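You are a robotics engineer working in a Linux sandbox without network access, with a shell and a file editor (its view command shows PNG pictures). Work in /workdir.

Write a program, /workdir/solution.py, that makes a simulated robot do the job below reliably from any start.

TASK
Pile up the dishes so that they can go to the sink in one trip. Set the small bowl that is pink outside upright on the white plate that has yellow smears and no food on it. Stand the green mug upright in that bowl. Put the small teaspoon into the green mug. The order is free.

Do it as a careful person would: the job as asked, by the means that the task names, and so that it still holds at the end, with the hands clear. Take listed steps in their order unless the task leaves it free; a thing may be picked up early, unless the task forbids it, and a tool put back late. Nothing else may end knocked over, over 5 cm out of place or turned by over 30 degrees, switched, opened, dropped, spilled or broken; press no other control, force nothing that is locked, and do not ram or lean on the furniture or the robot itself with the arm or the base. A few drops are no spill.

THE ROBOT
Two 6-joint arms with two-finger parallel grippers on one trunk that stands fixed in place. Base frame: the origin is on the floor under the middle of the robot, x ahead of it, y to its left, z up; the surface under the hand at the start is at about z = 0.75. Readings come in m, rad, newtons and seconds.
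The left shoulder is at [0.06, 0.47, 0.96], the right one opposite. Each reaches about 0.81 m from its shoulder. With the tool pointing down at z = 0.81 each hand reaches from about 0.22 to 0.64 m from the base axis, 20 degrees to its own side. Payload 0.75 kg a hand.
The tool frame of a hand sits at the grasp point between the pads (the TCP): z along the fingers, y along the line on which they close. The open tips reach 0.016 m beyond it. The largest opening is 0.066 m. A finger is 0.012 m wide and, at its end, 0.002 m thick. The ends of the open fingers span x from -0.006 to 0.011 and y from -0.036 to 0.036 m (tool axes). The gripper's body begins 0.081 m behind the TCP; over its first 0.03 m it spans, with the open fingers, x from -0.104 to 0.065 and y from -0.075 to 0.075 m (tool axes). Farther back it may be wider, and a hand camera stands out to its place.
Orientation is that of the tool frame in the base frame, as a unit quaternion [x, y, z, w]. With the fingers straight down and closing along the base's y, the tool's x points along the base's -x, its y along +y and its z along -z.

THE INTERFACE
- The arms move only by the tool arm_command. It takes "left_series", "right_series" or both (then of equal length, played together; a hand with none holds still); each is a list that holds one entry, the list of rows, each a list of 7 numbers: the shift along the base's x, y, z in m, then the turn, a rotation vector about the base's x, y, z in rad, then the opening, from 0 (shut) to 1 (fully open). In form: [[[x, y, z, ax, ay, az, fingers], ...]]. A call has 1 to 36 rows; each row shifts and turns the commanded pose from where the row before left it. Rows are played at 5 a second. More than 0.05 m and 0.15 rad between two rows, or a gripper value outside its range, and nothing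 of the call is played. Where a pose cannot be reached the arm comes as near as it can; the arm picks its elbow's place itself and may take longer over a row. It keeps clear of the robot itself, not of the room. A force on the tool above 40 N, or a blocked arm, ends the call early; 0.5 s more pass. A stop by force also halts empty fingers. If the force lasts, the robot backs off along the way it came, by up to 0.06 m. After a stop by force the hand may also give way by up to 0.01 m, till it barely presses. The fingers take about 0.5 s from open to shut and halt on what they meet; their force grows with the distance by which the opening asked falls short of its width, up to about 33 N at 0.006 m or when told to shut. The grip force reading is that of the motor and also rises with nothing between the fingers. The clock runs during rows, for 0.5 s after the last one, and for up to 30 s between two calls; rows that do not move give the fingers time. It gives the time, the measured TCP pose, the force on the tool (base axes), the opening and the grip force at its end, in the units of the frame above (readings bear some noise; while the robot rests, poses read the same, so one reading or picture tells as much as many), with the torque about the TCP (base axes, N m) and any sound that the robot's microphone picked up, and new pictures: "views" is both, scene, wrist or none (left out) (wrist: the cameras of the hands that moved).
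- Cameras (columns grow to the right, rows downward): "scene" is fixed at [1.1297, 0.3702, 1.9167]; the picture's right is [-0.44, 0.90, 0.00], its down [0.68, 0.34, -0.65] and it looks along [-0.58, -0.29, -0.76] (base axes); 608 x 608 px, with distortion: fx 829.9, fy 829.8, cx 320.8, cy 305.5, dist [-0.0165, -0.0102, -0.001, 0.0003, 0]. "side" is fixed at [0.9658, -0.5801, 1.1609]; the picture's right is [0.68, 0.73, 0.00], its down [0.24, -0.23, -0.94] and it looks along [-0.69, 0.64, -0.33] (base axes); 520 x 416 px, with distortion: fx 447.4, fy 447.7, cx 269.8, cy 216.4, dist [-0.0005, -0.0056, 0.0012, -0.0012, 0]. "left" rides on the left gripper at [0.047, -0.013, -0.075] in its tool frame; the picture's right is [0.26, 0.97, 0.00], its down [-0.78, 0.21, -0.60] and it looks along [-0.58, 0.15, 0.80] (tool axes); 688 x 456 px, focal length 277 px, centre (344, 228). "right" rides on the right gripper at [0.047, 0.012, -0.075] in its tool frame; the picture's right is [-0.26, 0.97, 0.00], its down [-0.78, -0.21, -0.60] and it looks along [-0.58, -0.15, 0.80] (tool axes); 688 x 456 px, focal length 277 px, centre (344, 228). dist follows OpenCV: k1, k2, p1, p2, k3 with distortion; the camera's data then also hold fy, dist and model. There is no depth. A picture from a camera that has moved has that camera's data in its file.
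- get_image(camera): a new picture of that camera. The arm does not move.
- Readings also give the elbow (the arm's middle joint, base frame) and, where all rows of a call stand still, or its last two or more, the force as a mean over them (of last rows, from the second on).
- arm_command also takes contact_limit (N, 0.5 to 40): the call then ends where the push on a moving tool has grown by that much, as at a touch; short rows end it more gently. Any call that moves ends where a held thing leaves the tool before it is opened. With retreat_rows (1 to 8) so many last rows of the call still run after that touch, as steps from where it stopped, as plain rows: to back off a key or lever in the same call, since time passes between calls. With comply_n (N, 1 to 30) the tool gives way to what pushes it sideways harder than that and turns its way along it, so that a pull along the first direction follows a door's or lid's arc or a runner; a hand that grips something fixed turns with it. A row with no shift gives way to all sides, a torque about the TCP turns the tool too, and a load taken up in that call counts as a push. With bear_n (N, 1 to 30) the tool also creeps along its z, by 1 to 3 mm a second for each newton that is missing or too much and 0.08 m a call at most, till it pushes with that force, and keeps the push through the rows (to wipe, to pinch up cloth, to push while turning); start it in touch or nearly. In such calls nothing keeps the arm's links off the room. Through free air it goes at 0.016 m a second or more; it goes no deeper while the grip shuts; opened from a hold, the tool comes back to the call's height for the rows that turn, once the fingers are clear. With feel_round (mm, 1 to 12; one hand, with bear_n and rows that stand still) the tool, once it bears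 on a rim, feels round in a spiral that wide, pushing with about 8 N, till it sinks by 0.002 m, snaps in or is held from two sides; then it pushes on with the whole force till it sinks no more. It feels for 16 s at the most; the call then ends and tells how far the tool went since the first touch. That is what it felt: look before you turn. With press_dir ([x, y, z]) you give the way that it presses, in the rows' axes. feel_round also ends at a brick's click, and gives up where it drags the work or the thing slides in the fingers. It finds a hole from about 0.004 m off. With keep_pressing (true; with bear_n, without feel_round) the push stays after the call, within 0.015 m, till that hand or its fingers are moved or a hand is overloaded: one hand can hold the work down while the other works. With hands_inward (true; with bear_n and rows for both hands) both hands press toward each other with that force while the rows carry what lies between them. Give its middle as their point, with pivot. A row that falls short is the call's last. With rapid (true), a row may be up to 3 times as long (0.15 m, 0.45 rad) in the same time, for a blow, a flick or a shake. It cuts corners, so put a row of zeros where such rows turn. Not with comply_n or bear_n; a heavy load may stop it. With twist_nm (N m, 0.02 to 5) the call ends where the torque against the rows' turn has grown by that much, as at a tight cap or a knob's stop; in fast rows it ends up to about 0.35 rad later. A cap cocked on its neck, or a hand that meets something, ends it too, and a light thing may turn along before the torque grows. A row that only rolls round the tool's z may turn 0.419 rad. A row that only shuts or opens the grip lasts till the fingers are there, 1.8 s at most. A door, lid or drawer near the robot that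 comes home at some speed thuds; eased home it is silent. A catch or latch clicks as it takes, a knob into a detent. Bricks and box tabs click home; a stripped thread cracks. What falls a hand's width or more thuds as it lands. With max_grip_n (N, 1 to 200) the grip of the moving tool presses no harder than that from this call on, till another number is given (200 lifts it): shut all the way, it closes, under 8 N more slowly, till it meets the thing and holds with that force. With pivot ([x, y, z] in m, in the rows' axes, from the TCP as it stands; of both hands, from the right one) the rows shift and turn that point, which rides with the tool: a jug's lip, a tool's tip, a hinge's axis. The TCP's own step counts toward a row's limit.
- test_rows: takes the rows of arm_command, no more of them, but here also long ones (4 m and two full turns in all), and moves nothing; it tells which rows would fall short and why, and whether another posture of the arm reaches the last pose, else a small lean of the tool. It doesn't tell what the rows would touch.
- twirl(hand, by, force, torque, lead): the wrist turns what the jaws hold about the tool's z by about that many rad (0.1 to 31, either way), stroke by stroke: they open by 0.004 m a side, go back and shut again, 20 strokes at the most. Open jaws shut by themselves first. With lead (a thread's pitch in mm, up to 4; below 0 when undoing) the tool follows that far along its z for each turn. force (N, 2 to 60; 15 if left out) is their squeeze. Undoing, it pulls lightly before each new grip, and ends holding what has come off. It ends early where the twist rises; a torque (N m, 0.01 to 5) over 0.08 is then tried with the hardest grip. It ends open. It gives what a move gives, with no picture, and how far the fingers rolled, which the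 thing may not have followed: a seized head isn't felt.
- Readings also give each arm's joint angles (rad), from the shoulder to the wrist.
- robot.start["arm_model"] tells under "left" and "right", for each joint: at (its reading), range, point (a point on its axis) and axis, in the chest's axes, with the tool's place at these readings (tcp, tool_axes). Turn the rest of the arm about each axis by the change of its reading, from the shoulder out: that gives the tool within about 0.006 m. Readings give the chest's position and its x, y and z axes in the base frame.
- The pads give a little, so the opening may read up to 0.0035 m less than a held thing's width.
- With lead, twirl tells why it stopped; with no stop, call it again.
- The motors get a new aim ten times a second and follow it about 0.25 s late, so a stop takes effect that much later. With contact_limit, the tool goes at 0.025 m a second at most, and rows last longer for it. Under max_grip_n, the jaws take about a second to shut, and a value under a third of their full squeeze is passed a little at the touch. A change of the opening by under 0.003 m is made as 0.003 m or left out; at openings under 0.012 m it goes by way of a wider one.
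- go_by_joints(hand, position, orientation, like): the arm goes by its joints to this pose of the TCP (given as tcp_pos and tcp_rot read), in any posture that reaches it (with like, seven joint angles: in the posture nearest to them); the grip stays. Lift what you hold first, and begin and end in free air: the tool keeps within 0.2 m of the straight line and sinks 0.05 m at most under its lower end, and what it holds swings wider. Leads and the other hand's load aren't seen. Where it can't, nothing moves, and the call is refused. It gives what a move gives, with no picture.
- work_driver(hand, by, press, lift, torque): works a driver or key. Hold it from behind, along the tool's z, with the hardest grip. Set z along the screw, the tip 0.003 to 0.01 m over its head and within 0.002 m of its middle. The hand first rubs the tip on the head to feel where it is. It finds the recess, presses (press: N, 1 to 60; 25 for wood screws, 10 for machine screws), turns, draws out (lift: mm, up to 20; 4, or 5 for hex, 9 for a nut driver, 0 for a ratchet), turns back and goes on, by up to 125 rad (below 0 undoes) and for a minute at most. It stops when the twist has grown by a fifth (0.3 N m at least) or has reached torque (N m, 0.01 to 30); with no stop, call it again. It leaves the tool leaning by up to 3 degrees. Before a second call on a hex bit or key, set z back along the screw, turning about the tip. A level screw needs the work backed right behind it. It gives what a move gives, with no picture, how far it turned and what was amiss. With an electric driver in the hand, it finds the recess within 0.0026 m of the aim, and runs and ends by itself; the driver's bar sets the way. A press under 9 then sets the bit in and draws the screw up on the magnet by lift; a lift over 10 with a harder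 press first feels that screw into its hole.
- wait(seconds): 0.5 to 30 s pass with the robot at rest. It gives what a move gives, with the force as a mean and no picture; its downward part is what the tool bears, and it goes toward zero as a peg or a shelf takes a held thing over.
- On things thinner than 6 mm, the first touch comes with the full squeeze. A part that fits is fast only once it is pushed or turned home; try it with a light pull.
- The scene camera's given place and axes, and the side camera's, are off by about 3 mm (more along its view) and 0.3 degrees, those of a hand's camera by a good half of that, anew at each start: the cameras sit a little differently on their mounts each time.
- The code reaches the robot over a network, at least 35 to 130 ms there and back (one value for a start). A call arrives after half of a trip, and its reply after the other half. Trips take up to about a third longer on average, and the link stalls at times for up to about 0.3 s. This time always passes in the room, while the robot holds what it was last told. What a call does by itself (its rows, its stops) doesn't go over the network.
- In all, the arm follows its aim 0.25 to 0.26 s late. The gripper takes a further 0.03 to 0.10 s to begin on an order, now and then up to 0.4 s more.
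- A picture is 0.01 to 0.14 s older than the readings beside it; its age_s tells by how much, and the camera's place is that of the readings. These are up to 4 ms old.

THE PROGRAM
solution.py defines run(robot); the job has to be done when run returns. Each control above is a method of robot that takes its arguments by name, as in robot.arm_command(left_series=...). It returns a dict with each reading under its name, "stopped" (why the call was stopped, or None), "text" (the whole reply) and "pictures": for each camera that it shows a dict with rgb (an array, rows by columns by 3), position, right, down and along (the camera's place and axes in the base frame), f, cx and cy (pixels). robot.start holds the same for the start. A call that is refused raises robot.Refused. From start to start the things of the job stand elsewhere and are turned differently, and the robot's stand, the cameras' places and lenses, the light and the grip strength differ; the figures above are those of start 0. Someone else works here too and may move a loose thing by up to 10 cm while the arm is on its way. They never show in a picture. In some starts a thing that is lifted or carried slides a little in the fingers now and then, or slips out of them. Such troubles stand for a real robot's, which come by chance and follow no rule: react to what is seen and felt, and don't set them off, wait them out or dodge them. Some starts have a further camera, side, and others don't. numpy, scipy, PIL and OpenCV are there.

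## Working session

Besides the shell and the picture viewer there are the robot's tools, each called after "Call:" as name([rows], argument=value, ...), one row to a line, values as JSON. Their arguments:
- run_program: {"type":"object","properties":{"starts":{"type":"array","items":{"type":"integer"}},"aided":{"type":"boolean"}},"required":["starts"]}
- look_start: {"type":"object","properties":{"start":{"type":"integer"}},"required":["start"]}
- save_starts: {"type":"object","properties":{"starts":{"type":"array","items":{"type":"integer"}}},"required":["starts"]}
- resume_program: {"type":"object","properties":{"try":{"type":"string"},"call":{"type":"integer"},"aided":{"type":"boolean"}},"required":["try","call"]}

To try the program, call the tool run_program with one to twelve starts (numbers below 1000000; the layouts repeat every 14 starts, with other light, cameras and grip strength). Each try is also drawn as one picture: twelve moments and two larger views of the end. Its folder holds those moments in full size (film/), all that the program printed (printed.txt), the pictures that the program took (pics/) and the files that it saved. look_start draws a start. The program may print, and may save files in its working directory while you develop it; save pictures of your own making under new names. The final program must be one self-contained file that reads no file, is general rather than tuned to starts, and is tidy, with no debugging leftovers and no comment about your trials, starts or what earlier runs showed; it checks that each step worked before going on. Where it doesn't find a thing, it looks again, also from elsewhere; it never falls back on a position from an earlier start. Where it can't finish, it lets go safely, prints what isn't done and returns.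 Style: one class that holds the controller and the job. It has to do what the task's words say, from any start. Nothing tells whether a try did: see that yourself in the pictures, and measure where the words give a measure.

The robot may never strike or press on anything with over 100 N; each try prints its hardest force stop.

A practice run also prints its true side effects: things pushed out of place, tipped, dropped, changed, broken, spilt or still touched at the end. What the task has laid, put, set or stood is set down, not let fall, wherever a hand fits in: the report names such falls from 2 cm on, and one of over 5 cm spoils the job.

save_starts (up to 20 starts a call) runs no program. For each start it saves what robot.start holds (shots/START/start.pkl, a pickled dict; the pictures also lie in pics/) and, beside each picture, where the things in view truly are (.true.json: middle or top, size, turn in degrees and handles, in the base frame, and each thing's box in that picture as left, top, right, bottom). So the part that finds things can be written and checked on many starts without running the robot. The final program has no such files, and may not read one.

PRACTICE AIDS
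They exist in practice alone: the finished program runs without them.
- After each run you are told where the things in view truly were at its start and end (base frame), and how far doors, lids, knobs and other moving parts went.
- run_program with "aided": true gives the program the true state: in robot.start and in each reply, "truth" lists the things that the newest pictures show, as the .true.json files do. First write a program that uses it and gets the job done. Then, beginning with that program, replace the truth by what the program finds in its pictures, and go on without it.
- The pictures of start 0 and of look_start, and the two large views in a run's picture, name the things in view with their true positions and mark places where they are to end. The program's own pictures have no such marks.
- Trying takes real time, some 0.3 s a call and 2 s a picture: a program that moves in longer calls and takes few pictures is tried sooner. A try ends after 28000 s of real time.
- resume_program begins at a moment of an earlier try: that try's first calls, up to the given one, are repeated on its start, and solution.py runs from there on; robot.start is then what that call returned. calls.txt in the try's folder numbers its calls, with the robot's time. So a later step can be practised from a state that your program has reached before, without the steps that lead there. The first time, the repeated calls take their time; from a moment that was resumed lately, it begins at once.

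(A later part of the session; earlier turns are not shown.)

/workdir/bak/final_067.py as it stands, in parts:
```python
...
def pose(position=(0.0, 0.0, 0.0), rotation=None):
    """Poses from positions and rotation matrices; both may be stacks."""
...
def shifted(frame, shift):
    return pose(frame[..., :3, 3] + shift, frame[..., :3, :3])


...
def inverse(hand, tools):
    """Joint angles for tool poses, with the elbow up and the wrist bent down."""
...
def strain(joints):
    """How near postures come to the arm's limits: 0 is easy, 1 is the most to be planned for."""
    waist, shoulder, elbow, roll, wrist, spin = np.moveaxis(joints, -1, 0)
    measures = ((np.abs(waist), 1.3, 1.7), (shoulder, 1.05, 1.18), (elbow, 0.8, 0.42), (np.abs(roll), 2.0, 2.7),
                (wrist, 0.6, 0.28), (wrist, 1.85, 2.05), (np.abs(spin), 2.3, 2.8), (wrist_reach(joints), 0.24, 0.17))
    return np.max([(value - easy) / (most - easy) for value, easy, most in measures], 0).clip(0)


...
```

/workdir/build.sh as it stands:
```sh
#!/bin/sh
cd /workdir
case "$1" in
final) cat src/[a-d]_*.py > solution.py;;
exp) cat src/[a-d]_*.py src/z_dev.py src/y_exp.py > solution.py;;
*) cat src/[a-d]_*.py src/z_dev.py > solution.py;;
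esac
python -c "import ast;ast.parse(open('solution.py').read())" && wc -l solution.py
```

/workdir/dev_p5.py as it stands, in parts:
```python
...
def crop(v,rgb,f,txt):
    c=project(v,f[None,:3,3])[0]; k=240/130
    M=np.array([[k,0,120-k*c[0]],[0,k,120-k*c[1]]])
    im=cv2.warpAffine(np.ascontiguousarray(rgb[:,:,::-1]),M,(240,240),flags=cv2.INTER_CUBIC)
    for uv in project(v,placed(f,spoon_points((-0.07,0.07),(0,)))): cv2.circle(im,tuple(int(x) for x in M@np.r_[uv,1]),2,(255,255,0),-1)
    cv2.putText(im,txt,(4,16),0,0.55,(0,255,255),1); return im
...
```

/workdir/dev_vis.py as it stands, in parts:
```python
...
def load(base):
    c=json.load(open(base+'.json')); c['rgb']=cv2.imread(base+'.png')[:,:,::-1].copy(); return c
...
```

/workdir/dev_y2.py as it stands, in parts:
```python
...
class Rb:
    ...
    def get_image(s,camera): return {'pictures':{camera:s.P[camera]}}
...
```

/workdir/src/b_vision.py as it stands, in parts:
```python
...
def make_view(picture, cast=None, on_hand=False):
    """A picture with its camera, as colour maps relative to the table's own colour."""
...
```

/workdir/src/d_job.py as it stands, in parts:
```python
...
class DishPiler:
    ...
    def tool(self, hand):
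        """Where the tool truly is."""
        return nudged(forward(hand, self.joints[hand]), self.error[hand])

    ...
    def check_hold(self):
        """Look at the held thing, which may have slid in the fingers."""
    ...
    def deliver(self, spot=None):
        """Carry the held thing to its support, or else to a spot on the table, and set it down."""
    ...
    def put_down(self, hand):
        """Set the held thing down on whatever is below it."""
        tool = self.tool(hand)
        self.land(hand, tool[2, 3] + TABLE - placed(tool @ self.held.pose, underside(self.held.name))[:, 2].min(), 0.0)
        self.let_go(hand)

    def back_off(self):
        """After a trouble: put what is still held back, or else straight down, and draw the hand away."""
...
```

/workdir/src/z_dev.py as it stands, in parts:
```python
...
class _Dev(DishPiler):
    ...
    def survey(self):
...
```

```bash
cd /workdir && sed -n 1,57p solution.py && sed -n 748,984p solution.py && cat src/z_dev.py
```

```text
"""Pile up the dishes: the pink bowl on the smeared plate, the green mug in the
bowl, the teaspoon in the mug.

Poses are 4x4 matrices in the base frame. A thing's frame has its origin under
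its middle, z up, and x toward the mug's handle or the spoon's head.
"""
from contextlib import suppress
from itertools import product
from types import SimpleNamespace

import cv2
import numpy as np
from scipy.linalg import block_diag
from scipy.ndimage import map_coordinates
from scipy.spatial.transform import Rotation

TABLE = 0.75
HANDS = ('left', 'right')
UP = np.array([0.0, 0.0, 1.0])
WORK_AREA = ((0.14, 0.86), (-0.66, 0.56))
SPOON_AREA = ((0.22, 0.8), (-0.55, 0.5))
LEVEL = (0.01, 0.01, 1e-5, 1e-5, 1e-5, 1e-5)

# The round things. Going outward over the rim, at radius `ring` and height
# `rim`, the picture turns to `colour`. `wall` lists heights and radii of the
# coloured outside.
ROUND = {
    'plate': SimpleNamespace(
        colour='dark', ring=0.0905, rim=0.0245, radius=0.0925, height=0.028, floor=0.005, wall=None),
    'bowl': SimpleNamespace(
        colour='pink', ring=0.0655, rim=0.0605, radius=0.0675, height=0.062, floor=0.018,
        wall=np.array([[0.008, 0.031], [0.014, 0.040], [0.022, 0.048], [0.030, 0.055],
                       [0.040, 0.061], [0.050, 0.065], [0.061, 0.067]])),
    'mug': SimpleNamespace(
        colour='green', ring=0.0363, rim=0.0935, radius=0.039, height=0.095, floor=0.010,
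        wall=np.array([[height, 0.038] for height in (0.003, 0.030, 0.050, 0.065, 0.080, 0.093)])),
    'cup': SimpleNamespace(
        colour='dark', ring=0.038, rim=0.091, radius=0.042, height=0.095, wall=None),
}
# Pale surroundings bleed into the dark green by this many pixels.
BLEED = {'green': 0.7}
# The teaspoon as it lies: place along it, half width and height.
SPOON = np.array([[-0.070, 0.0, 0.004], [-0.069, 0.003, 0.004], [-0.066, 0.0045, 0.004], [-0.060, 0.0047, 0.004],
                  [-0.045, 0.004, 0.005], [-0.010, 0.0028, 0.009], [0.016, 0.002, 0.013], [0.022, 0.003, 0.012],
                  [0.027, 0.008, 0.011], [0.034, 0.0125, 0.010], [0.045, 0.0145, 0.009], [0.057, 0.012, 0.009],
                  [0.066, 0.007, 0.010], [0.070, 0.0, 0.010]])
SPOON_HEAD = np.array([0.045, 0.0, 0.009])
# The mug turned end for end.
MUG_FLIP = np.array([[1.0, 0.0, 0.0, 0.0], [0.0, -1.0, 0.0, 0.0], [0.0, 0.0, -1.0, 0.0965], [0.0, 0.0, 0.0, 1.0]])
# From this tilt on, in degrees, a dish has toppled.
TOPPLED = {'bowl': 10, 'mug': 30}
# The middle of the mug's handle, as distance from the axis and height.
HANDLE = np.array([[0.044, 0.078], [0.052, 0.081], [0.061, 0.078], [0.068, 0.069], [0.0715, 0.058],
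                   [0.070, 0.046], [0.065, 0.035], [0.057, 0.026], [0.047, 0.019]])


# ------------------------------------------------------------------ geometry
# ---------------------------------------------------------------------- arms

SHOULDER = {'left': np.array([0.06, 0.47, 0.96]), 'right': np.array([0.06, -0.47, 0.96])}
UPPER_ARM, FOREARM, HAND, FULL_GAP = np.array([0.0595, 0.0, 0.3]), 0.3, 0.2, 0.066
CAMERA = np.array([0.047, 0.0, -0.075])
MOST_STRAIN = 1.25
# Elbow angles below which friction can pass for a collision, and below which a dish cannot be lifted.
STRETCHED_ELBOW, LIFTING_ELBOW = 1.2, 0.8
PARKED = np.array([0.0, -0.55, 1.95, 0.0, 1.74, 0.0])


def forward(hand, joints):
    """Tool poses from the angles of waist, shoulder, elbow, forearm, wrist and hand."""
    waist, shoulder, elbow, roll, wrist, spin = np.moveaxis(joints, -1, 0)
    forearm = about('z', waist) @ about('y', shoulder + elbow)
    tool = forearm @ about('z', roll) @ about('y', wrist) @ about('z', spin)
    return pose(SHOULDER[hand] + about('z', waist) @ about('y', shoulder) @ UPPER_ARM
                + FOREARM * forearm[..., 2] + HAND * tool[..., 2], tool)


def inverse(hand, tools):
    """Joint angles for tool poses, with the elbow up and the wrist bent down."""
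    x, y, z = np.moveaxis(tools[..., :3, 3] - HAND * tools[..., :3, 2] - SHOULDER[hand], -1, 0)
    upper = np.linalg.norm(UPPER_ARM)
    span = np.clip(np.sqrt(x * x + y * y + z * z), 0.05, upper + FOREARM - 0.001)
    waist, slope = np.arctan2(y, x), np.arctan2(np.hypot(x, y), z)
    shoulder = (slope - np.arccos((upper ** 2 + span ** 2 - FOREARM ** 2) / (2 * upper * span))
                - np.arctan2(UPPER_ARM[0], UPPER_ARM[2]))
    forearm = slope + np.arccos((FOREARM ** 2 + span ** 2 - upper ** 2) / (2 * FOREARM * span))
    rest = np.swapaxes(about('z', waist) @ about('y', forearm), -1, -2) @ tools[..., :3, :3]
    return np.stack([waist, shoulder, forearm - shoulder, np.arctan2(rest[..., 1, 2], rest[..., 0, 2]),
                     np.arccos(np.clip(rest[..., 2, 2], -1, 1)), np.arctan2(rest[..., 2, 1], -rest[..., 2, 0])], -1)


def wrist_reach(joints):
    """Level distance of the wrist from the shoulder."""
    shoulder, elbow = joints[..., 1], joints[..., 2]
    return UPPER_ARM[0] * np.cos(shoulder) + UPPER_ARM[2] * np.sin(shoulder) + FOREARM * np.sin(shoulder + elbow)


def strain(joints):
    """How near postures come to the arm's limits: 0 is easy, 1 is the most to be planned for."""
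    waist, shoulder, elbow, roll, wrist, spin = np.moveaxis(joints, -1, 0)
    measures = ((np.abs(waist), 1.3, 1.7), (shoulder, 1.05, 1.18), (elbow, 0.8, 0.42), (np.abs(roll), 2.0, 2.7),
                (wrist, 0.6, 0.28), (wrist, 1.85, 2.05), (np.abs(spin), 2.3, 2.8), (wrist_reach(joints), 0.24, 0.17))
    return np.max([(value - easy) / (most - easy) for value, easy, most in measures], 0).clip(0)


def stretch(joints):
    """0 for a bent arm, 1 and more for one so straight that it is clumsy and its friction reads as a large force."""
    return np.maximum(1.0 - joints[..., 2], 0.0) / 0.4


def lead(joints, sliding):
    """How far the motors' aim lies beyond the joints, against sag and against
    friction in the way (-1 to 1) in which each joint last slid."""
    reach = wrist_reach(joints)
    beyond = np.array([0.004, 0.002, 0.005, 0.003, 0.003, 0.003]) * sliding
    beyond[..., 1] += reach * (0.028 * sliding[..., 1] - 0.05)
    return beyond


def paced(hand, path, speed):
    """A joint path cut into steps of up to `speed` metres that begin and end gently."""
    steps = np.maximum(np.linalg.norm(np.diff(forward(hand, path)[:, :3, 3], axis=0), axis=1),
                       0.25 * np.abs(np.diff(path, axis=0)).max(1))
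    way = np.r_[0.0, np.cumsum(steps * (1 + stretch(path[1:]) ** 2))]
    time = np.linspace(0, 1, int(1.5 * way[-1] / speed) + 3)
    return np.stack([np.interp(way[-1] * time ** 2 * (3 - 2 * time), way, joint) for joint in path.T], -1)


def stair(hand, path):
    """A joint path as legs on which shoulder and elbow first rise together and then sink together.
    In a stretched arm their friction reads as a large force only while they slide opposite ways."""
    if path[0, 2] < LIFTING_ELBOW - 0.08:
        return [path]
    last = np.argmax(np.r_[np.abs(path[:-1, 2] - path[0, 2]) > 0.2, True])
    first_part = path[np.r_[0, :last + 1]]
    top = first_part.copy()
    top[:, 1:3] = top[:, 1:3].min(0)
    top[0, 1:3] -= 0.04
    tools, turns = forward(hand, top), forward(hand, first_part)[:, :3, :3]
    top = inverse(hand, pose(tools[:, :3, 3] + HAND * (turns[..., 2] - tools[:, :3, 2]), turns))
    return [np.r_[path[:1], top[:1]], top[:2], np.r_[top[1:], path[last:]]]


def straight(start, goal, count=12):
    """Poses on the straight way from one pose to another."""
    change = np.r_[goal[:3, 3] - start[:3, 3], turn_between(start, goal)]
    return nudged(start, np.linspace(0, 1, count)[:, None] * change)


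# ------------------------------------------------------------ room and grasps

# The hand as points of the tool frame: its body with camera and wrist, and its fingers.
BODY = np.r_[grid(np.linspace(-0.104, 0.065, 5), np.linspace(-0.075, 0.075, 5), [-0.081]),
             grid((-0.104, 0.075), (-0.075, 0.075), [-0.115]), grid([0.06], (-0.03, 0.03), [-0.062]),
             grid((-0.05, 0.05), (-0.05, 0.05), [-0.2])]
FINGERS = np.r_[grid((-0.007, 0.007), (-0.025, 0.025), [0.016]), grid((-0.013, 0.013), (-0.036, 0.036), [-0.02]),
                grid((-0.02, 0.02), (-0.05, 0.05), [-0.055])]
TIPS = grid((-0.004, 0.004), (-0.5, 0.5), [0.016])
# Obstacles are upright cylinders: x, y, radius and height of the top.
TABLE_TOP = np.array([[0.0, 0.0, 9.0, TABLE]])
# The robot's own mast, and the platform on which its arms stand, with its straight edge at x = 0.2.
OWN_BODY = np.array([[0.0, 0.0, 0.07, 2.0], [-50.0, 0.0, 50.2, 0.85]])
SUPPORT = {'bowl': 'plate', 'mug': 'bowl', 'spoon': 'mug'}
# A thing this near the middle of its support cannot be beside it.
ON_TOP = 0.085
# The mug's handle reaches over the bowl's rim, so the mug stands off the bowl's middle.
MUG_SEAT = pose((-0.0105, 0.0, 0.0))
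MOST_MOVES = 12
HOLDING_GAP = 0.0007
# Places along the spoon at which it can be pinched, and how unsafe each is.
SPOON_PINCHES = ((-0.05, -0.041, -0.033, -0.024, -0.005, 0.045), (3.0, 1.5, 0.0, 0.7, 1.0, 5.0))
WIDEST_HOLD = {'bowl': 0.018, 'mug': 0.018, 'spoon': 0.034}
HOVER = {'bowl': 0.05, 'mug': 0.05, 'spoon': 0.028}
SIDE_ON_WEIGHT = {'bowl': 0.0, 'mug': 1.5, 'spoon': 3.0}
# Carried things keep this far above the others, so that they still pass if they slide in the fingers.
HEADROOM = {'bowl': 0.037, 'mug': 0.037, 'spoon': 0.022}
SLIDE = {'bowl': 0.005, 'mug': 0.011}
OPEN_GAP = {'bowl': 0.05, 'mug': 0.042, 'spoon': 0.042}


def cylinders(name, frame):
    """A thing as obstacles."""
    if name == 'spoon':
        parts = np.array([[along, 0.0, 0.014, 0.012] for along in (-0.06, -0.03, 0.0, 0.03, 0.058)])
    else:
        levels = ROUND[name].height * np.array((0.0, 0.5, 1.0) if toppled(name, frame) else [1.0])
        handle = [[0.06, 0.0, 0.088, 0.018]] if name == 'mug' else []
        parts = np.array([[0.0, 0.0, level, ROUND[name].radius] for level in levels] + handle)
    tops = placed(frame, parts[:, :3])
    return np.c_[tops[:, :2], parts[:, 3], tops[:, 2] + parts[:, 3] * toppled(name, frame)]


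def underside(name):
    """Points of a thing that meet an obstacle first."""
    if name == 'spoon':
        return spoon_points(SPOON[:, 0], (-1, 1))
    wall = wall_points(name, 14)[0].reshape(14, -1, 3)[:, ::3].reshape(-1, 3)
    return np.r_[wall, np.insert(HANDLE[3:], 1, 0.0, axis=1)] if name == 'mug' else wall


def gaps(points, obstacles):
    """How far points lie beside and above each obstacle."""
    beside = np.hypot(points[..., None, 0] - obstacles[:, 0], points[..., None, 1] - obstacles[:, 1]) - obstacles[:, 2]
    return beside, points[..., None, 2] - obstacles[:, 3]


def clearance(points, obstacles):
    """The least gap between each set of points and the obstacles."""
    return np.maximum(*gaps(points, obstacles)).min((-2, -1))


def rise_over(points, obstacles, margin):
    """How far each set of points has to rise to clear the obstacles by a margin."""
    beside, above = gaps(points, obstacles)
    return np.where(beside < margin, margin - above, 0.0).max((-2, -1)).clip(0)


def ramped(rises, positions, slope=1.5):
    """Rises along a way, begun and ended early enough to be taken at a slope."""
    way = np.r_[0.0, np.cumsum(np.linalg.norm(np.diff(positions, axis=0), axis=1))]
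    return (rises - slope * np.abs(way[:, None] - way)).max(1)


def grasps(name):
    """Ways to pinch a thing: tool poses in its frame before and after the fingers shut, and what each costs."""
    down = pose(rotation=about('y', np.pi))
    if name == 'spoon':
        # The light spoon turns into line with pads that come at it askew.
        along, skew, pitch, flip = grid(SPOON_PINCHES[0], np.radians(np.arange(-60, 61, 15)),
                                        np.radians(np.arange(-45, 46, 9)), (0.0, np.pi)).T
        pinch = pose(along[:, None] * (1, 0, 0) + 0.002 * UP)
        tools = pose(rotation=about('y', pitch) @ about('z', flip)) @ down @ pose((0.0, 0.0, -0.016))
        risks = ((pitch / 0.8) ** 2 + (skew / 0.45) ** 2 * np.where(along > -0.02, 3, 1) + (skew / 0.88) ** 10
                 + np.interp(along, *SPOON_PINCHES))
        return pinch @ pose(rotation=about('z', skew)) @ tools, pinch @ tools, risks
    slants = np.radians([10, 20, 30, 35, 40, 45, 50, 54, 58, 62])
    sides = circle(24) if name == 'bowl' else circle(24)[4:-3]
    side, pitch, flip = grid(sides, np.r_[0, slants, -slants], (0.0, np.pi)).T
    # The more the fingers slant along the curved wall, the less deep they can lie flat on it.
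    lean, deepest = (np.radians(20), 0.014) if name == 'bowl' else (0.0, 0.02)
    depth = np.minimum(deepest, np.interp(np.degrees(np.abs(pitch)), (25, 40, 50, 55), (0.02, 0.013, 0.007, 0.005)))
    rim = pose((ROUND[name].radius - 0.002, 0.0, ROUND[name].height), about('y', lean) @ about('z', np.pi / 2))
    pinch = pose(-depth[:, None] * UP, about('y', pitch) @ about('z', flip))
    tools = pose(rotation=about('z', side)) @ rim @ pinch @ down
    return tools, tools, (pitch / 0.7) ** 2 + (pitch / 0.7) ** 8


def hangs(name, frames):
    """Whether this is the spoon and has its head down at these poses."""
    return (name == 'spoon') & (frames[..., 2, 0] < -0.5)


def overlap(name, hold):
    """How far the fingertips reach down over a dish's rim."""
    return ROUND[name].height - placed(hold, TIPS * (1, 0, 1))[:, 2].mean() if name in ROUND else 0.0


def way_out(name, frames):
    """The way in which open fingers come clear of a thing: upward, and out of the opening of a toppled dish."""
    return unit(UP + frames[..., :3, 2] * (name in ROUND))


def raised(tools, distance, way):
    """Tool poses moved the given way as far as it lies within the plane between the pads."""
    closing = tools[..., :3, 1]
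    return shifted(tools, distance * unit(way - closing * (closing * way).sum(-1, keepdims=True)))


def standing_off(tools, way):
    """Where the hand stands to look at what it is about to take or has let go."""
    return shifted(raised(tools, 0.03, way), -0.04 * tools[..., :3, 2])


def pushes(frame):
    """Ways to swing the lying mug round by pushing one end toward the handle's side, to which it cannot roll.
    For each, the motion of the fingertips and of the mug, step by step."""
    end, angle = grid((-1.0, 1.0), (0.6, 1.1, 1.6)).T
    middle, along, across = middle_of('mug', frame)[:3, 3], end[:, None] * frame[:3, 2], unit(frame[:3, 0] * (1, 1, 0))
    pivots = pose(middle - 0.045 * along)[:, None]
    sense, angles = np.cross(along, across)[:, 2:], np.linspace(-0.28, angle, 12, axis=1)
    tips, mugs = (pivots @ pose(rotation=about('z', sense * turns)) @ np.linalg.inv(pivots)
                  for turns in (angles, angles.clip(0)))
    return tips @ pose(middle + 0.03 * along - 0.047 * across - 0.014 * UP)[:, None], mugs


def resting_poses(name, support):
    """The poses in which a thing may be left on or in its support."""
    turns = pose(support[:3, 3] + ROUND[SUPPORT[name]].floor * support[:3, 2], about('z', circle(24)))
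    if name != 'spoon':
        return turns @ MUG_SEAT if name == 'mug' else turns
    leans = np.radians([-18, 18])
    head_down = pose(np.c_[0.016 * np.sign(leans), 0 * leans, 0 * leans], about('y', np.pi / 2 - leans))
    return (turns[:, None] @ head_down @ pose(-SPOON[-1] * (1, 0, 1))).reshape(-1, 4, 4)



# ---- dev tail
import copy as _copy, pickle as _pickle, traceback as _tb, time as _time
np.set_printoptions(precision=3, suppress=True, linewidth=200)
_NM = {'curry plate': 'plate', 'small bowl': 'bowl', 'mug': 'mug', 'teaspoon': 'spoon'}


class _Spy:
    def __init__(s, robot):
        s.r = robot; s.start = robot.start; s.Refused = robot.Refused; s.n = 0; s.log = []; s.truth = {}; s.inhand = None; s.last = robot.start
        s.keep('start', {}, robot.start)

    def keep(s, name, kw, rep):
        small = {k: v for k, v in rep.items() if k != 'pictures'}
        small['pictures'] = {c: {k: v for k, v in p.items() if k != 'rgb'} for c, p in (rep.get('pictures') or {}).items()}
        s.log.append((s.n, name, kw, small)); s.last = rep if "clock" in rep else s.last
        T = rep.get('truth')
        if isinstance(T, dict): T = T.get('things')
        for t in T or []:
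            if t['name'] in _NM and not (t['name'] == 'mug' and abs(t['yaw'] - 110) < 0.2 and t['centre'][0] > 0.6): s.truth[_NM[t['name']]] = t
        if rep.get('stopped'): print(s.n, 'STOPPED', rep['stopped'][:70])
        job = getattr(s, 'job', None) if 'job' in vars(s) else None
        if job and job.held and 'clock' in rep and job.held.name in s.truth:
            h, t = job.held.hand, s.truth[job.held.name]
            job.take_readings(rep); tool = job.tool(h)
            c = (np.array(t['centre']) - tool[:3, 3]) @ tool[:3, :3] * 1000
            now = np.r_[c, job.gap[h] * 4000]
            if s.inhand is None or s.inhand[0] is not job.held: s.inhand = (job.held, now)
            if np.abs(now - s.inhand[1]).max() > 7: print(s.n, 'SLIDE', job.held.name, np.round(now - s.inhand[1])[:3], 'g%.4f T%d z%.3f' % (job.gap[h], t['tilt'], t['centre'][2]))
            s.inhand = (job.held, now)

    def __getattr__(s, name):
        def call(**kw):
            s.n += 1
            rep = getattr(s.r, name)(**kw); s.keep(name, kw, rep); return rep
        return call


class _Dev(DishPiler):
    snaps = []

    def state(self):
        return _copy.deepcopy({k: v for k, v in vars(self).items() if k not in ('robot', 'plan', 'backdrop')})

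    def show(self, tag):
        out = []
        for n, f in self.things.items():
            t = self.robot.truth.get(n)
            held = self.held and self.held.name == n
            if held or tag == 'SURVEY' or n == getattr(self, 'now', None):
                s = '%s%s (%.3f %.3f %.3f t%.0f)' % (n[0], '*' if held else '', *f[:3, 3], tilt_of(f))
                if t:
                    c = placed(f, np.array([{'plate': (0, 0, .014), 'bowl': (0, 0, .031), 'mug': (.019, 0, .0475), 'spoon': (0, 0, .007)}[n]]))[0]
                    s += '[%.0f %.0f %.0f T%d]' % (*(1000 * (c - t['centre'])), t['tilt'])
                out.append(s)
        print(self.robot.n, '%.0fs' % self.robot.last['clock'], tag, ' '.join(out))

    def look(self, hand):
        before, n = self.state(), self.robot.n
        seen = super().look(hand)
        if self.held: self.things[self.held.name] = self.tool(hand) @ self.held.pose
        self.snaps.append(('look', hand, n, before, self.state(), dict(self.robot.truth)))
        self.show('look %s S:%s W:%s e%s r%s g%.4f' % (hand[0], ''.join(sorted(x[0] for x in seen.names)), '',
                  np.round(self.error[hand][:3] * 1000).astype(int).tolist(), np.round(np.degrees(self.error[hand][3:]), 1).tolist(), self.gap[hand]))
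        return seen

    def survey(self):
        for hand in HANDS:
            self.park(hand)
        before, n = self.state(), self.robot.n
        out = super().survey()
        self.snaps.append(('survey', None, n, before, self.state(), dict(self.robot.truth)))
        self.show('SURVEY')
        return out

    def sight(self, hand, name, height_known=False):
        before, n = self.state(), self.robot.n
        try:
            super().sight(hand, name, height_known)
        finally:
            if name == 'spoon':
                self.snaps.append(('sight', hand, n, before, self.state(), dict(self.robot.truth)))
                self.show('sight z%.3f' % self.tool(hand)[2, 3])

    def undone(self):
        out = super().undone(); print('UNDONE', out); return out

    def plan(self, name, aside=False):
        p = super().plan(name, aside); self.now = name
        if p.way == 'push': print('PLAN push', p.hand, '%.2f' % p.cost, p.tools[0, :3, 3], p.tools[-1, :3, 3], p.tools[0, :3, 2]); return p
        print('PLAN', name, p.hand, '%.2f' % p.cost, p.way, 'elbow %.2f' % self.solve(p.hand, self.things[name] @ p.take)[2], 'tilt %.0f %.0f' % (180 - tilt_of(self.things[name] @ p.hold), 180 - tilt_of(p.goal @ p.hold)), 'along %.0f skew %.0f' % (1000 * placed(p.hold, 0.016 * UP[None])[0, 0], np.degrees(turn_between(p.hold, p.take)[2])) if name == 'spoon' else '')
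        return p

    def land(self, hand, expected, beyond):
        n = self.robot.n
        out = super().land(hand, expected, beyond)
        print(self.robot.n, 'land', np.round([1000 * (e[3][hand + '_tcp_pos'][2] + self.error[hand][2] - expected) for e in self.robot.log if e[0] >= n and 'clock' in e[3]], 1))
        return out

    def settle(self, hand, goal, tolerance=0.003):
        n = self.robot.n; e0 = np.linalg.norm(goal[:3, 3] - self.tool(hand)[:3, 3])
        super().settle(hand, goal, tolerance)
        self.snaps.append(('settle', e0, self.robot.n - n, np.linalg.norm(goal[:3, 3] - self.tool(hand)[:3, 3]), tolerance))


_Job = _Dev


def run(robot):
    spy = _Spy(robot); t0 = _time.time()
    try:
        spy.job = _Job(spy); spy.job.run()
    except Exception:
        print(_tb.format_exc()[-900:])
    print('.\n' * 0 + ' ' * 2600); print('TILTS', {k[0]: v['tilt'] for k, v in spy.truth.items()})
    print('END calls', spy.n, 'clock', spy.last['clock'], 'cpu %.0f' % _time.process_time())
    _pickle.dump((spy.log, _Dev.snaps), open('log.pkl', 'wb'))
```

```bash
cd /workdir && ./build.sh && ls runs/067_start283/film runs/067_start283/pics | tr '\n' ' '
```

```text
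1993 solution.py
runs/067_start283/film: 00_0s.png 01_20s.png 02_37s.png 03_61s.png 04_83s.png 05_105s.png 06_150s.png 07_184s.png 08_230s.png 09_265s.png 10_286s.png 11_298s.png  runs/067_start283/pics: 000_left.json 000_left.png 000_right.json 000_right.png 000_scene.json 000_scene.png 000_side.json 000_side.png 004_left.json 004_left.png 005_right.json 005_right.png 006_scene.json 006_scene.png 009_scene.json 009_scene.png 010_left.json 010_left.png 012_scene.json 012_scene.png 013_left.json 013_left.png 016_scene.json 016_scene.png 017_left.json 017_left.png 020_scene.json 020_scene.png 021_left.json 021_left.png 025_scene.json 025_scene.png 026_left.json 026_left.png 028_scene.json 028_scene.png 029_left.json 029_left.png 031_scene.json 031_scene.png 032_left.json 032_left.png 042_scene.json 042_scene.png 045_scene.json 045_scene.png 046_left.json 046_left.png 048_scene.json 048_scene.png 049_left.json 049_left.png 052_scene.json 052_scene.png 053_left.json 053_left.png 058_scene.json 058_scene.png 059_left.json 059_left.png 063_scene.json 063_scene.png 064_left.json 064_left.png 067_scene.json 067_scene.png 068_left.json 068_left.png 106_scene.json 106_scene.png 110_right.json 110_right.png 112_right.json 112_right.png 115_right.json 115_right.png 117_right.json 117_right.png 127_right.json 127_right.png 130_scene.json 130_scene.png 131_right.json 131_right.png 133_scene.json 133_scene.png 134_right.json 134_right.png 137_scene.json 137_scene.png 138_right.json 138_right.png 148_scene.json 148_scene.png 150_scene.json 150_scene.png 151_right.json 151_right.png 154_right.json 154_right.png 157_right.json 157_right.png 166_right.json 166_right.png 170_scene.json 170_scene.png 171_right.json 171_right.png 174_scene.json 174_scene.png 175_right.json 175_right.png 178_scene.json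 178_scene.png 179_right.json 179_right.png 182_scene.json 182_scene.png 183_right.json 183_right.png 185_scene.json 185_scene.png 186_right.json 186_right.png 190_scene.json 190_scene.png 191_right.json 191_right.png 199_scene.json 199_scene.png 201_scene.json 201_scene.png 202_right.json 202_right.png 
```

Call:
run_program(starts=[283], aided=true)

```text
start 283: the program ran to its end; ended at 311 s after 185 calls; force stops 0; side effects: none; picture: runs/068_start283/film.png
truly, at the start (base frame, m): small bowl middle [0.277, 0.179, 0.781], turned -153.0 degrees; curry plate middle [0.366, -0.136, 0.764], turned 12.0 degrees; mug middle [0.504, 0.168, 0.797], turned 166.0 degrees; teaspoon middle [0.636, -0.207, 0.757], turned -174.0 degrees; toothpick holder middle [0.279, -0.311, 0.764], turned -46.0 degrees; holder cap middle [0.255, -0.334, 0.764], turned -49.0 degrees; tumbler middle [0.53, 0.345, 0.796], turned -90.0 degrees
truly, at the end (base frame, m): small bowl middle [0.367, -0.141, 0.786], turned -121.0 degrees; curry plate middle [0.366, -0.136, 0.764], turned 12.0 degrees; mug middle [0.369, -0.133, 0.822], turned 88.0 degrees; teaspoon middle [0.373, -0.174, 0.848], turned 153.0 degrees; jug lid middle [0.482, -0.552, 0.97], turned 28.0 degrees; water jug middle [0.46, -0.564, 0.859], turned 28.0 degrees; holder cap middle [0.255, -0.334, 0.764], turned -49.0 degrees; toothpick holder middle [0.279, -0.311, 0.764], turned -46.0 degrees; yoghurt plate middle [0.296, -0.655, 0.764], turned -15.0 degrees; jug lid middle [0.551, -0.72, 0.997], turned 2.0 degrees
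                                                                                                                                                                                                                                                                                                                                                                                                                                                                                                                                                                                                                                                                                                                                                                                                                                                                                                                                                                                                                                                                                                                                                                                                                                                                                                                                                                                                                                                                                                                                                                                                                                                                                                                                                                                                                                                                                                                                                                                                                                                                                                                                                                                                                                                                                                                                                                                                                                                                                                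                         
TILTS {'b': 0, 'p': 0, 'm': 2, 's': 101}
END calls 185 clock 310.8 cpu 23
```

```bash
cd /workdir && cat runs/068_start283/printed.txt | grep -v '^\s*$' | cut -c1-200 | head -70; python - <<'E'
from PIL import Image
d='runs/067_start283/pics/'
names=['058_scene','059_left','063_scene','064_left','067_scene','068_left','106_scene']
W=Image.new('RGB',(1300,1400))
import json
for i,n in enumerate(names):
    im=Image.open(d+n+'.png').convert('RGB')
    if 'scene' in n: im=im.crop((120,100,608,440)).resize((500,348))
    else: im=im.resize((525,348))
    W.paste(im,((i%2)*520,(i//2)*350))
    j=json.load(open(d+n+'.json'))
    if 'left' in n: print(n,{k:v for k,v in j.items() if k in('position','along','right','down')})
W.crop((0,0,1050,1400)).save('viz/a.png')
E
```

```text
5 7s SURVEY m (0.517 0.168 0.750 t0)[-6 5 0 T0] b (0.272 0.182 0.750 t0)[-5 3 0 T0] p (0.362 -0.133 0.750 t0)[-4 3 -0 T0] s (0.632 -0.202 0.750 t0)[-4 5 0 T0]
UNDONE ['bowl', 'mug', 'spoon']
PLAN bowl left 0.37 direct elbow 2.19 tilt 20 20 
8 13s look l S:bmp W: e[-6, 2, -1] r[-0.3, -1.3, -4.5] g0.0499 b (0.273 0.182 0.750 t0)[-4 3 0 T0]
11 16s look l S:bmp W: e[-7, 2, -2] r[-0.5, -1.4, -4.5] g0.0499 b (0.273 0.182 0.750 t0)[-4 3 0 T0]
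15 19s look l S:bmp W: e[-7, 2, -2] r[-0.5, -1.4, -4.5] g0.0499 b (0.272 0.182 0.750 t0)[-5 3 0 T0]
19 24s look l S:bmp W: e[-7, 2, -2] r[-0.8, -1.5, -4.7] g0.0099 b* (0.268 0.186 0.766 t5)[-4 5 -4 T1]
23 34s look l S:bmp W: e[-4, 3, -2] r[-0.6, -2.0, -4.5] g0.0099 b* (0.367 -0.131 0.815 t1)[-5 6 -3 T4]
26 36s look l S:bmp W: e[-4, 3, -1] r[-0.6, -2.0, -4.4] g0.0099 b* (0.364 -0.132 0.779 t1)[-4 6 -4 T3]
30 land [ 9.2  6.4  2.2 -1.8]
34 53s SURVEY m (0.517 0.168 0.750 t0)[-6 4 0 T0] b (0.363 -0.137 0.755 t0)[-4 3 0 T0] p (0.362 -0.132 0.750 t0)[-4 4 -0 T0] s (0.631 -0.202 0.750 t0)[-5 5 0 T0]
UNDONE ['mug', 'spoon']
PLAN mug left 4.28 direct elbow 1.45 tilt 40 40 
37 59s look l S:bmp W: e[-2, 4, -6] r[2.6, -1.8, -4.7] g0.0419 m (0.517 0.167 0.750 t0)[-6 4 1 T0]
40 62s look l S:bmp W: e[-2, 4, -5] r[2.7, -1.5, -4.8] g0.0419 m (0.517 0.168 0.750 t0)[-6 4 0 T0]
44 66s look l S:bmp W: e[-1, 4, -3] r[3.2, -0.8, -4.9] g0.0419 m (0.517 0.168 0.750 t0)[-6 4 0 T0]
49 71s look l S:bmp W: e[-1, 4, -3] r[3.2, -0.8, -4.9] g0.0072 m* (0.515 0.166 0.768 t2)[-1 9 -4 T4]
50 SLIDE mug [-5.  5.  8.] g0.0066 T11 z0.861
54 85s look l S:bmp W: e[-3, 2, -1] r[1.8, -1.6, -5.2] g0.0066 m* (0.368 -0.160 0.866 t11)[-5 7 2 T13]
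57 92s look l S:bmp W: e[-2, 2, -1] r[1.6, -1.9, -5.3] g0.0066 m* (0.365 -0.149 0.857 t1)[-3 7 4 T2]
60 97s look l S:bmp W: e[-4, 0, -3] r[1.6, -1.6, -5.1] g0.0066 m* (0.360 -0.147 0.793 t1)[-6 6 2 T2]
65 land [7.1 3.5 3.1 2.8 2.5]
70 117s SURVEY m (0.360 -0.153 0.775 t4)[-7 2 -1 T2] b (0.362 -0.138 0.755 t0)[-5 3 0 T0] p (0.362 -0.132 0.750 t0)[-4 4 -0 T0] s (0.631 -0.202 0.750 t0)[-5 5 0 T0]
UNDONE ['spoon']
PLAN spoon right 5.97 relay elbow 0.89 tilt 27 27 along -33 skew 0
72 124s sight z0.848 s (0.632 -0.214 0.748 t2)[-4 -7 -2 T0]
74 127s sight z0.792 s (0.632 -0.214 0.741 t2)[-4 -7 -9 T0]
82 land [15.  12.4 11.3  7.2  4.   3.8  3.9  4. ]
83 136s sight z0.766 s (0.633 -0.211 0.747 t3)[-3 -4 -3 T0]
88 141s look r S:bmp W: e[0, 0, -2] r[0.0, 0.0, 0.0] g0.0062 s* (0.630 -0.211 0.771 t2)[-4 -4 -3 T1]
92 148s look r S:bmp W: e[0, 0, -2] r[0.0, 0.0, 0.0] g0.0062 s* (0.519 -0.250 0.777 t0)[-4 -2 -1 T1]
95 150s look r S:bmp W: e[0, 0, -2] r[0.0, 0.0, 0.0] g0.0062 s* (0.519 -0.251 0.774 t0)[-4 -3 -1 T2]
100 land [11.1  7.4  3.2 -0.1  0. ]
104 166s SURVEY m (0.359 -0.152 0.775 t4)[-8 2 -1 T2] b (0.362 -0.138 0.755 t0)[-5 3 0 T0] p (0.362 -0.132 0.750 t0)[-4 4 -0 T0] s (0.523 -0.236 0.750 t0)[-3 9 0 T0]
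UNDONE ['spoon']
PLAN spoon right 2.14 direct elbow 1.06 tilt 9 63 along -33 skew 0
107 174s look r S:bmp W: e[-9, 4, -2] r[5.4, -1.8, -0.1] g0.0656 s (0.523 -0.236 0.750 t0)[-3 9 0 T0]
110 184s sight z0.856 s (0.517 -0.235 0.753 t1)[-9 10 3 T0]
112 187s sight z0.797 s (0.514 -0.239 0.754 t4)[-11 5 4 T0]
121 land [18.  12.9  9.7  6.1  0.2 -3.2 -3.3 -3.7 -3.6]
122 196s sight z0.767 s (0.511 -0.242 0.749 t1)[-15 3 -1 T0]
126 200s look r S:bmp W: e[-9, 4, -1] r[5.4, -1.8, -0.1] g0.0062 s* (0.511 -0.240 0.766 t1)[-15 4 -2 T3]
127 STOPPED stopped in row 14 (right hand): the held thing left the tool; the comm
127 SLIDE spoon [-111.  -24.  128.] g0.0000 T176 z0.758
Trouble: the right arm was stopped: stopped in row 14 (right hand): the held thing left the tool; the commanded pose is now the measured one
132 216s SURVEY m (0.361 -0.153 0.775 t4)[-7 2 -1 T2] b (0.362 -0.138 0.755 t0)[-5 3 0 T0] p (0.362 -0.132 0.750 t0)[-4 4 -0 T0] s (0.616 -0.273 0.750 t0)[-3 11 -1 T176]
UNDONE ['spoon']
PLAN spoon right 8.31 relay elbow 0.89 tilt 18 18 along -5 skew 0
134 222s sight z0.854 s (0.608 -0.274 0.746 t2)[-11 10 -5 T176]
PLAN spoon right 0.90 direct elbow 1.09 tilt 17 90 along -33 skew 0
137 228s look r S:bmp W: e[-7, -1, -2] r[-1.2, 2.4, 0.7] g0.0659 s (0.608 -0.274 0.746 t2)[-11 10 -5 T176]
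140 241s sight z0.854 s (0.614 -0.272 0.750 t0)[-5 12 -1 T176]
143 244s sight z0.794 s (0.613 -0.277 0.750 t0)[-6 7 -1 T176]
154 land [16.2 17.  14.9 11.4  7.2  3.6 -1.2 -2.  -2.1 -2.2]
155 256s sight z0.767 s (0.610 -0.277 0.750 t1)[-9 7 -1 T176]
160 261s look r S:bmp W: e[-9, 4, 0] r[5.4, -1.8, -0.1] g0.0062 s* (0.612 -0.271 0.772 t1)[-9 8 0 T165]
161 SLIDE spoon [-12.  -7.   0.] g0.0014 T96 z0.872
166 274s look r S:bmp W: e[-7, -1, -2] r[-1.2, 2.4, 0.7] g0.0014 s* (0.357 -0.149 1.006 t108)[-0 -9 -5 T101]
170 279s look r S:bmp W: e[-7, -1, -2] r[-1.2, 2.4, 0.7] g0.0014 s* (0.358 -0.149 0.965 t108)[-5 5 1 T100]
174 284s look r S:bmp W: e[-5, 6, -2] r[-2.3, 4.0, 0.3] g0.0014 s* (0.359 -0.144 0.875 t108)[-4 12 1 T100]
177 land [ 1.7 -1.2]
181 300s SURVEY m (0.360 -0.153 0.775 t4)[-7 2 -1 T2] b (0.362 -0.139 0.755 t0)[-5 2 0 T0] p (0.362 -0.132 0.750 t0)[-4 4 -0 T0]
184 306s look r S:bmp W: e[-2, 5, 1] r[-0.8, -0.2, -1.3] g0.0659 
UNDONE []
TILTS {'b': 0, 'p': 0, 'm': 2, 's': 101}
END calls 185 clock 310.8 cpu 23
059_left {'position': [0.4356, 0.1079, 0.8918], 'right': [-0.2659, 0.9438, -0.1962], 'down': [0.2074, 0.2547, 0.9445], 'along': [0.9415, 0.2104, -0.2635]}
064_left {'position': [0.3066, -0.0789, 0.9779], 'right': [0.8993, 0.39, -0.1983], 'down': [0.288, -0.1865, 0.9393], 'along': [0.3293, -0.9018, -0.28]}
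068_left {'position': [0.3007, -0.0863, 0.9827], 'right': [0.8555, 0.4918, -0.1624], 'down': [0.3314, -0.2789, 0.9014], 'along': [0.398, -0.8249, -0.4015]}
```

View /workdir/viz/a.png

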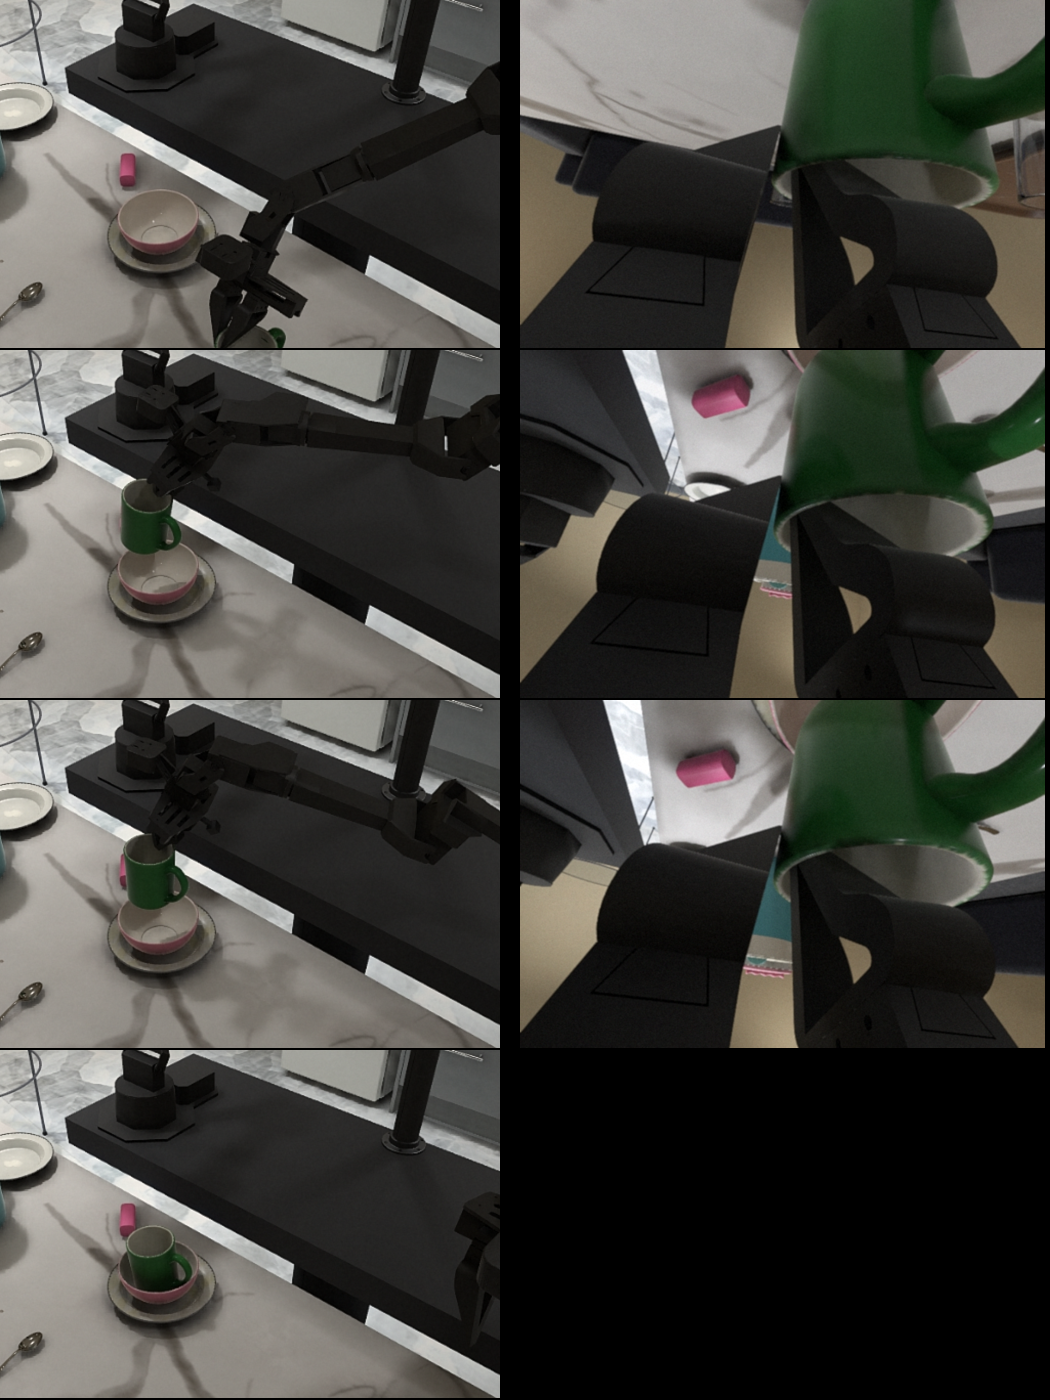

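```bash
cd /workdir && cat > /tmp/j.py <<'E'
import json, numpy as np, sys
sys.path.insert(0,'/workdir/bak')
import final_067 as S
np.set_printoptions(precision=3, suppress=True, linewidth=200)
d='runs/067_start283/pics/'
def cam(n):
    j=json.load(open(d+n+'.json'))
    return S.pose(j['position'], np.array([j['right'],j['down'],j['along']]).T)
mount=S.pose([0.047,-0.013,-0.075], np.array([[0.26,0.97,0],[-0.78,0.21,-0.6],[-0.58,0.15,0.8]]).T)
u,s,v=np.linalg.svd(mount[:3,:3]); mount[:3,:3]=u@v
for n in ['046_left','049_left','053_left','059_left','064_left','068_left']:
    t=cam(n)@np.linalg.inv(mount); j=S.inverse('left',t)
    print(n,t[:3,3],j,S.strain(j))
for dz in np.arange(0.03,-0.11,-0.01):
    j=S.inverse('left',S.shifted(t,dz*S.UP)); print('%.2f'%dz,j,S.strain(j))
E
python /tmp/j.py; cat src/y_exp.py | head -30; cat build.sh
```

```text
046_left [0.493 0.129 0.911] [-0.849  0.508  1.491  0.717  0.86  -1.323] 0.0
049_left [0.518 0.129 0.888] [-0.804  0.571  1.469  0.743  0.757 -1.37 ] 0.0
053_left [0.518 0.126 0.837] [-0.807  0.664  1.492  0.831  0.679 -1.481] 0.0
059_left [0.518 0.126 0.863] [-0.808  0.618  1.483  0.799  0.712 -1.425] 0.0
064_left [ 0.335 -0.158  0.947] [-1.102  0.867  0.718 -0.242  0.93   0.335] 0.21492408980173178
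068_left [ 0.335 -0.158  0.942] [-1.129  1.061  0.311 -0.105  1.246  0.144] 1.2875645164068827
0.03 [-1.129  1.014  0.311 -0.104  1.294  0.139] 1.2875645164068827
0.02 [-1.129  1.03   0.311 -0.104  1.278  0.141] 1.2875645164068827
0.01 [-1.129  1.045  0.311 -0.105  1.262  0.142] 1.2875645164068827
-0.00 [-1.129  1.061  0.311 -0.105  1.246  0.144] 1.2875645164068827
-0.01 [-1.129  1.037  0.392 -0.108  1.19   0.151] 1.0744714077585318
-0.02 [-1.129  1.02   0.458 -0.11   1.14   0.156] 0.8992256447173834
-0.03 [-1.129  1.012  0.508 -0.112  1.099  0.162] 0.7688358064719468
-0.04 [-1.129  1.009  0.548 -0.114  1.063  0.166] 0.6642651481690987
-0.05 [-1.129  1.009  0.581 -0.117  1.03   0.171] 0.5775789368835276
-0.06 [-1.129  1.012  0.608 -0.119  1.     0.175] 0.504568106728419
-0.07 [-1.129  1.017  0.632 -0.121  0.971  0.179] 0.44269238490883756
-0.08 [-1.129  1.024  0.652 -0.123  0.945  0.183] 0.3902916218677151
-0.09 [-1.129  1.032  0.668 -0.126  0.92   0.187] 0.3462231340613741
-0.10 [-1.129  1.043  0.682 -0.128  0.896  0.191] 0.3096737907151761
-0.11 [-1.129  1.054  0.694 -0.13   0.873  0.194] 0.2800541511736616

class _Exp(_Dev):
    def run(self):
        for hand in HANDS:
            self.park(hand)
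        pics = {c: self.robot.get_image(camera=c)['pictures'][c] for c in ('scene', 'left', 'right')}
        _pickle.dump((pics, self.robot.last, [e[3].get('truth') for e in self.robot.log], self.robot.start), open('park.pkl', 'wb'))


_Job = _Exp
#!/bin/sh
cd /workdir
case "$1" in
final) cat src/[a-d]_*.py > solution.py;;
exp) cat src/[a-d]_*.py src/z_dev.py src/y_exp.py > solution.py;;
*) cat src/[a-d]_*.py src/z_dev.py > solution.py;;
esac
python -c "import ast;ast.parse(open('solution.py').read())" && wc -l solution.py
```

```bash
cd /workdir && cat > /tmp/k.py <<'E'
import glob, pickle, numpy as np, sys
sys.path.insert(0,'/workdir')
from types import SimpleNamespace
rows=[]
for f in sorted(glob.glob('runs/0[56][0-9]_*/log.pkl')):
    try: log,snaps=pickle.load(open(f,'rb'))
    except Exception as e: continue
    best={}
    for s in snaps:
        if s[0]=='look':
            st=s[4]; h=st['held']
            if h: 
                e=st['joints'][h.hand][2]
                best[h.name]=min(best.get(h.name,9),e)
    mn=min(min(r[3][h+'_joint angles'][3] for h in('left','right')) for r in log if 'clock' in r[3])
    rows.append((f.split('/')[1],mn,best))
print(len(rows))
for r in sorted(rows,key=lambda r:r[1])[:22]: print(r[0],'%.2f'%r[1],{k:round(v,2) for k,v in r[2].items()})
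E
python /tmp/k.py
```

```text
56
061_start136 0.27 {'bowl': np.float64(1.48), 'mug': np.float64(1.48), 'spoon': np.float64(1.1)}
055_start132 0.43 {}
068_start283 0.46 {'bowl': np.float64(0.97), 'mug': np.float64(0.46), 'spoon': np.float64(0.8)}
054_start131 0.49 {'mug': np.float64(0.49), 'spoon': np.float64(1.14)}
066_start276 0.51 {'bowl': np.float64(1.43), 'mug': np.float64(1.48), 'spoon': np.float64(0.97)}
062_start10 0.51 {}
061_start134 0.53 {'bowl': np.float64(1.0), 'mug': np.float64(0.66), 'spoon': np.float64(1.04)}
065_start269 0.65 {'bowl': np.float64(1.04), 'mug': np.float64(0.65), 'spoon': np.float64(0.94)}
065_start262 0.68 {'bowl': np.float64(1.4), 'mug': np.float64(1.5), 'spoon': np.float64(0.97)}
061_start214 0.68 {'bowl': np.float64(1.56), 'mug': np.float64(0.95), 'spoon': np.float64(0.99)}
060_start136 0.71 {}
065_start265 0.75 {'bowl': np.float64(1.24), 'mug': np.float64(0.82), 'spoon': np.float64(1.04)}
062_start4 0.79 {}
065_start264 0.79 {'bowl': np.float64(1.29), 'mug': np.float64(1.12), 'spoon': np.float64(0.87)}
066_start274 0.81 {'bowl': np.float64(1.04), 'mug': np.float64(0.89), 'spoon': np.float64(0.9)}
066_start273 0.81 {'bowl': np.float64(1.1), 'mug': np.float64(0.87), 'spoon': np.float64(0.9)}
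065_start268 0.84 {'bowl': np.float64(1.52), 'mug': np.float64(1.11), 'spoon': np.float64(0.84)}
066_start278 0.84 {'bowl': np.float64(1.2), 'mug': np.float64(1.06), 'spoon': np.float64(1.01)}
061_start213 0.84 {'bowl': np.float64(0.96), 'mug': np.float64(1.08), 'spoon': np.float64(0.9)}
065_start263 0.84 {'bowl': np.float64(1.02), 'mug': np.float64(0.86), 'spoon': np.float64(1.36)}
065_start258 0.84 {'bowl': np.float64(1.2), 'mug': np.float64(1.0), 'spoon': np.float64(0.84)}
066_start261 0.85 {'bowl': np.float64(0.92), 'mug': np.float64(1.09), 'spoon': np.float64(1.65)}
```

```bash
cd /workdir && cat > src/y_exp.py <<'E'

class _Exp(_Dev):
    def run(self):
        import json
        from PIL import Image
        log, snaps = _pickle.load(open('/workdir/runs/068_start283/log.pkl', 'rb'))
        state = [s for s in snaps if s[0] == 'look' and s[2] == 52][0][3]
        joints, gap = self.joints, self.gap
        vars(self).update(state); self.joints, self.gap = joints, gap
        pic = json.load(open('/workdir/runs/067_start283/pics/042_scene.json'))
        pic = dict(self.robot.get_image(camera='scene')['pictures']['scene'])
        pic['rgb'] = np.array(Image.open('/workdir/runs/067_start283/pics/042_scene.png').convert('RGB'))
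        self.backdrop = make_view(pic, self.casts['scene'])
        self.now = 'mug'
        print(self.joints['left'])
        try:
            if _MODE == 'recover':
                self.check_hold()
                raise RuntimeError('test')
            if _MODE == 'down':
                self.check_hold()
                self.put_down('left')
            else:
                self.deliver()
        except RuntimeError as trouble:
            print('Trouble:', trouble)
            self.back_off()
        if _MODE == 'whole':
            super().run()
        else:
            self.survey()

    def send(self, hand, moves, openings=None):
        try:
            return super().send(hand, moves, openings)
        finally:
            if self.held and self.held.name == 'mug' and self.joints[hand][2] < 0.8:
                print('  ', self.robot.n, len(moves), self.joints[hand][:3], self.tool(hand)[:3, 3], self.robot.last[hand + '_contact_force'])


_Job = _Exp
_MODE = 'recover'
E
./build.sh exp
```

```text
2035 solution.py
```

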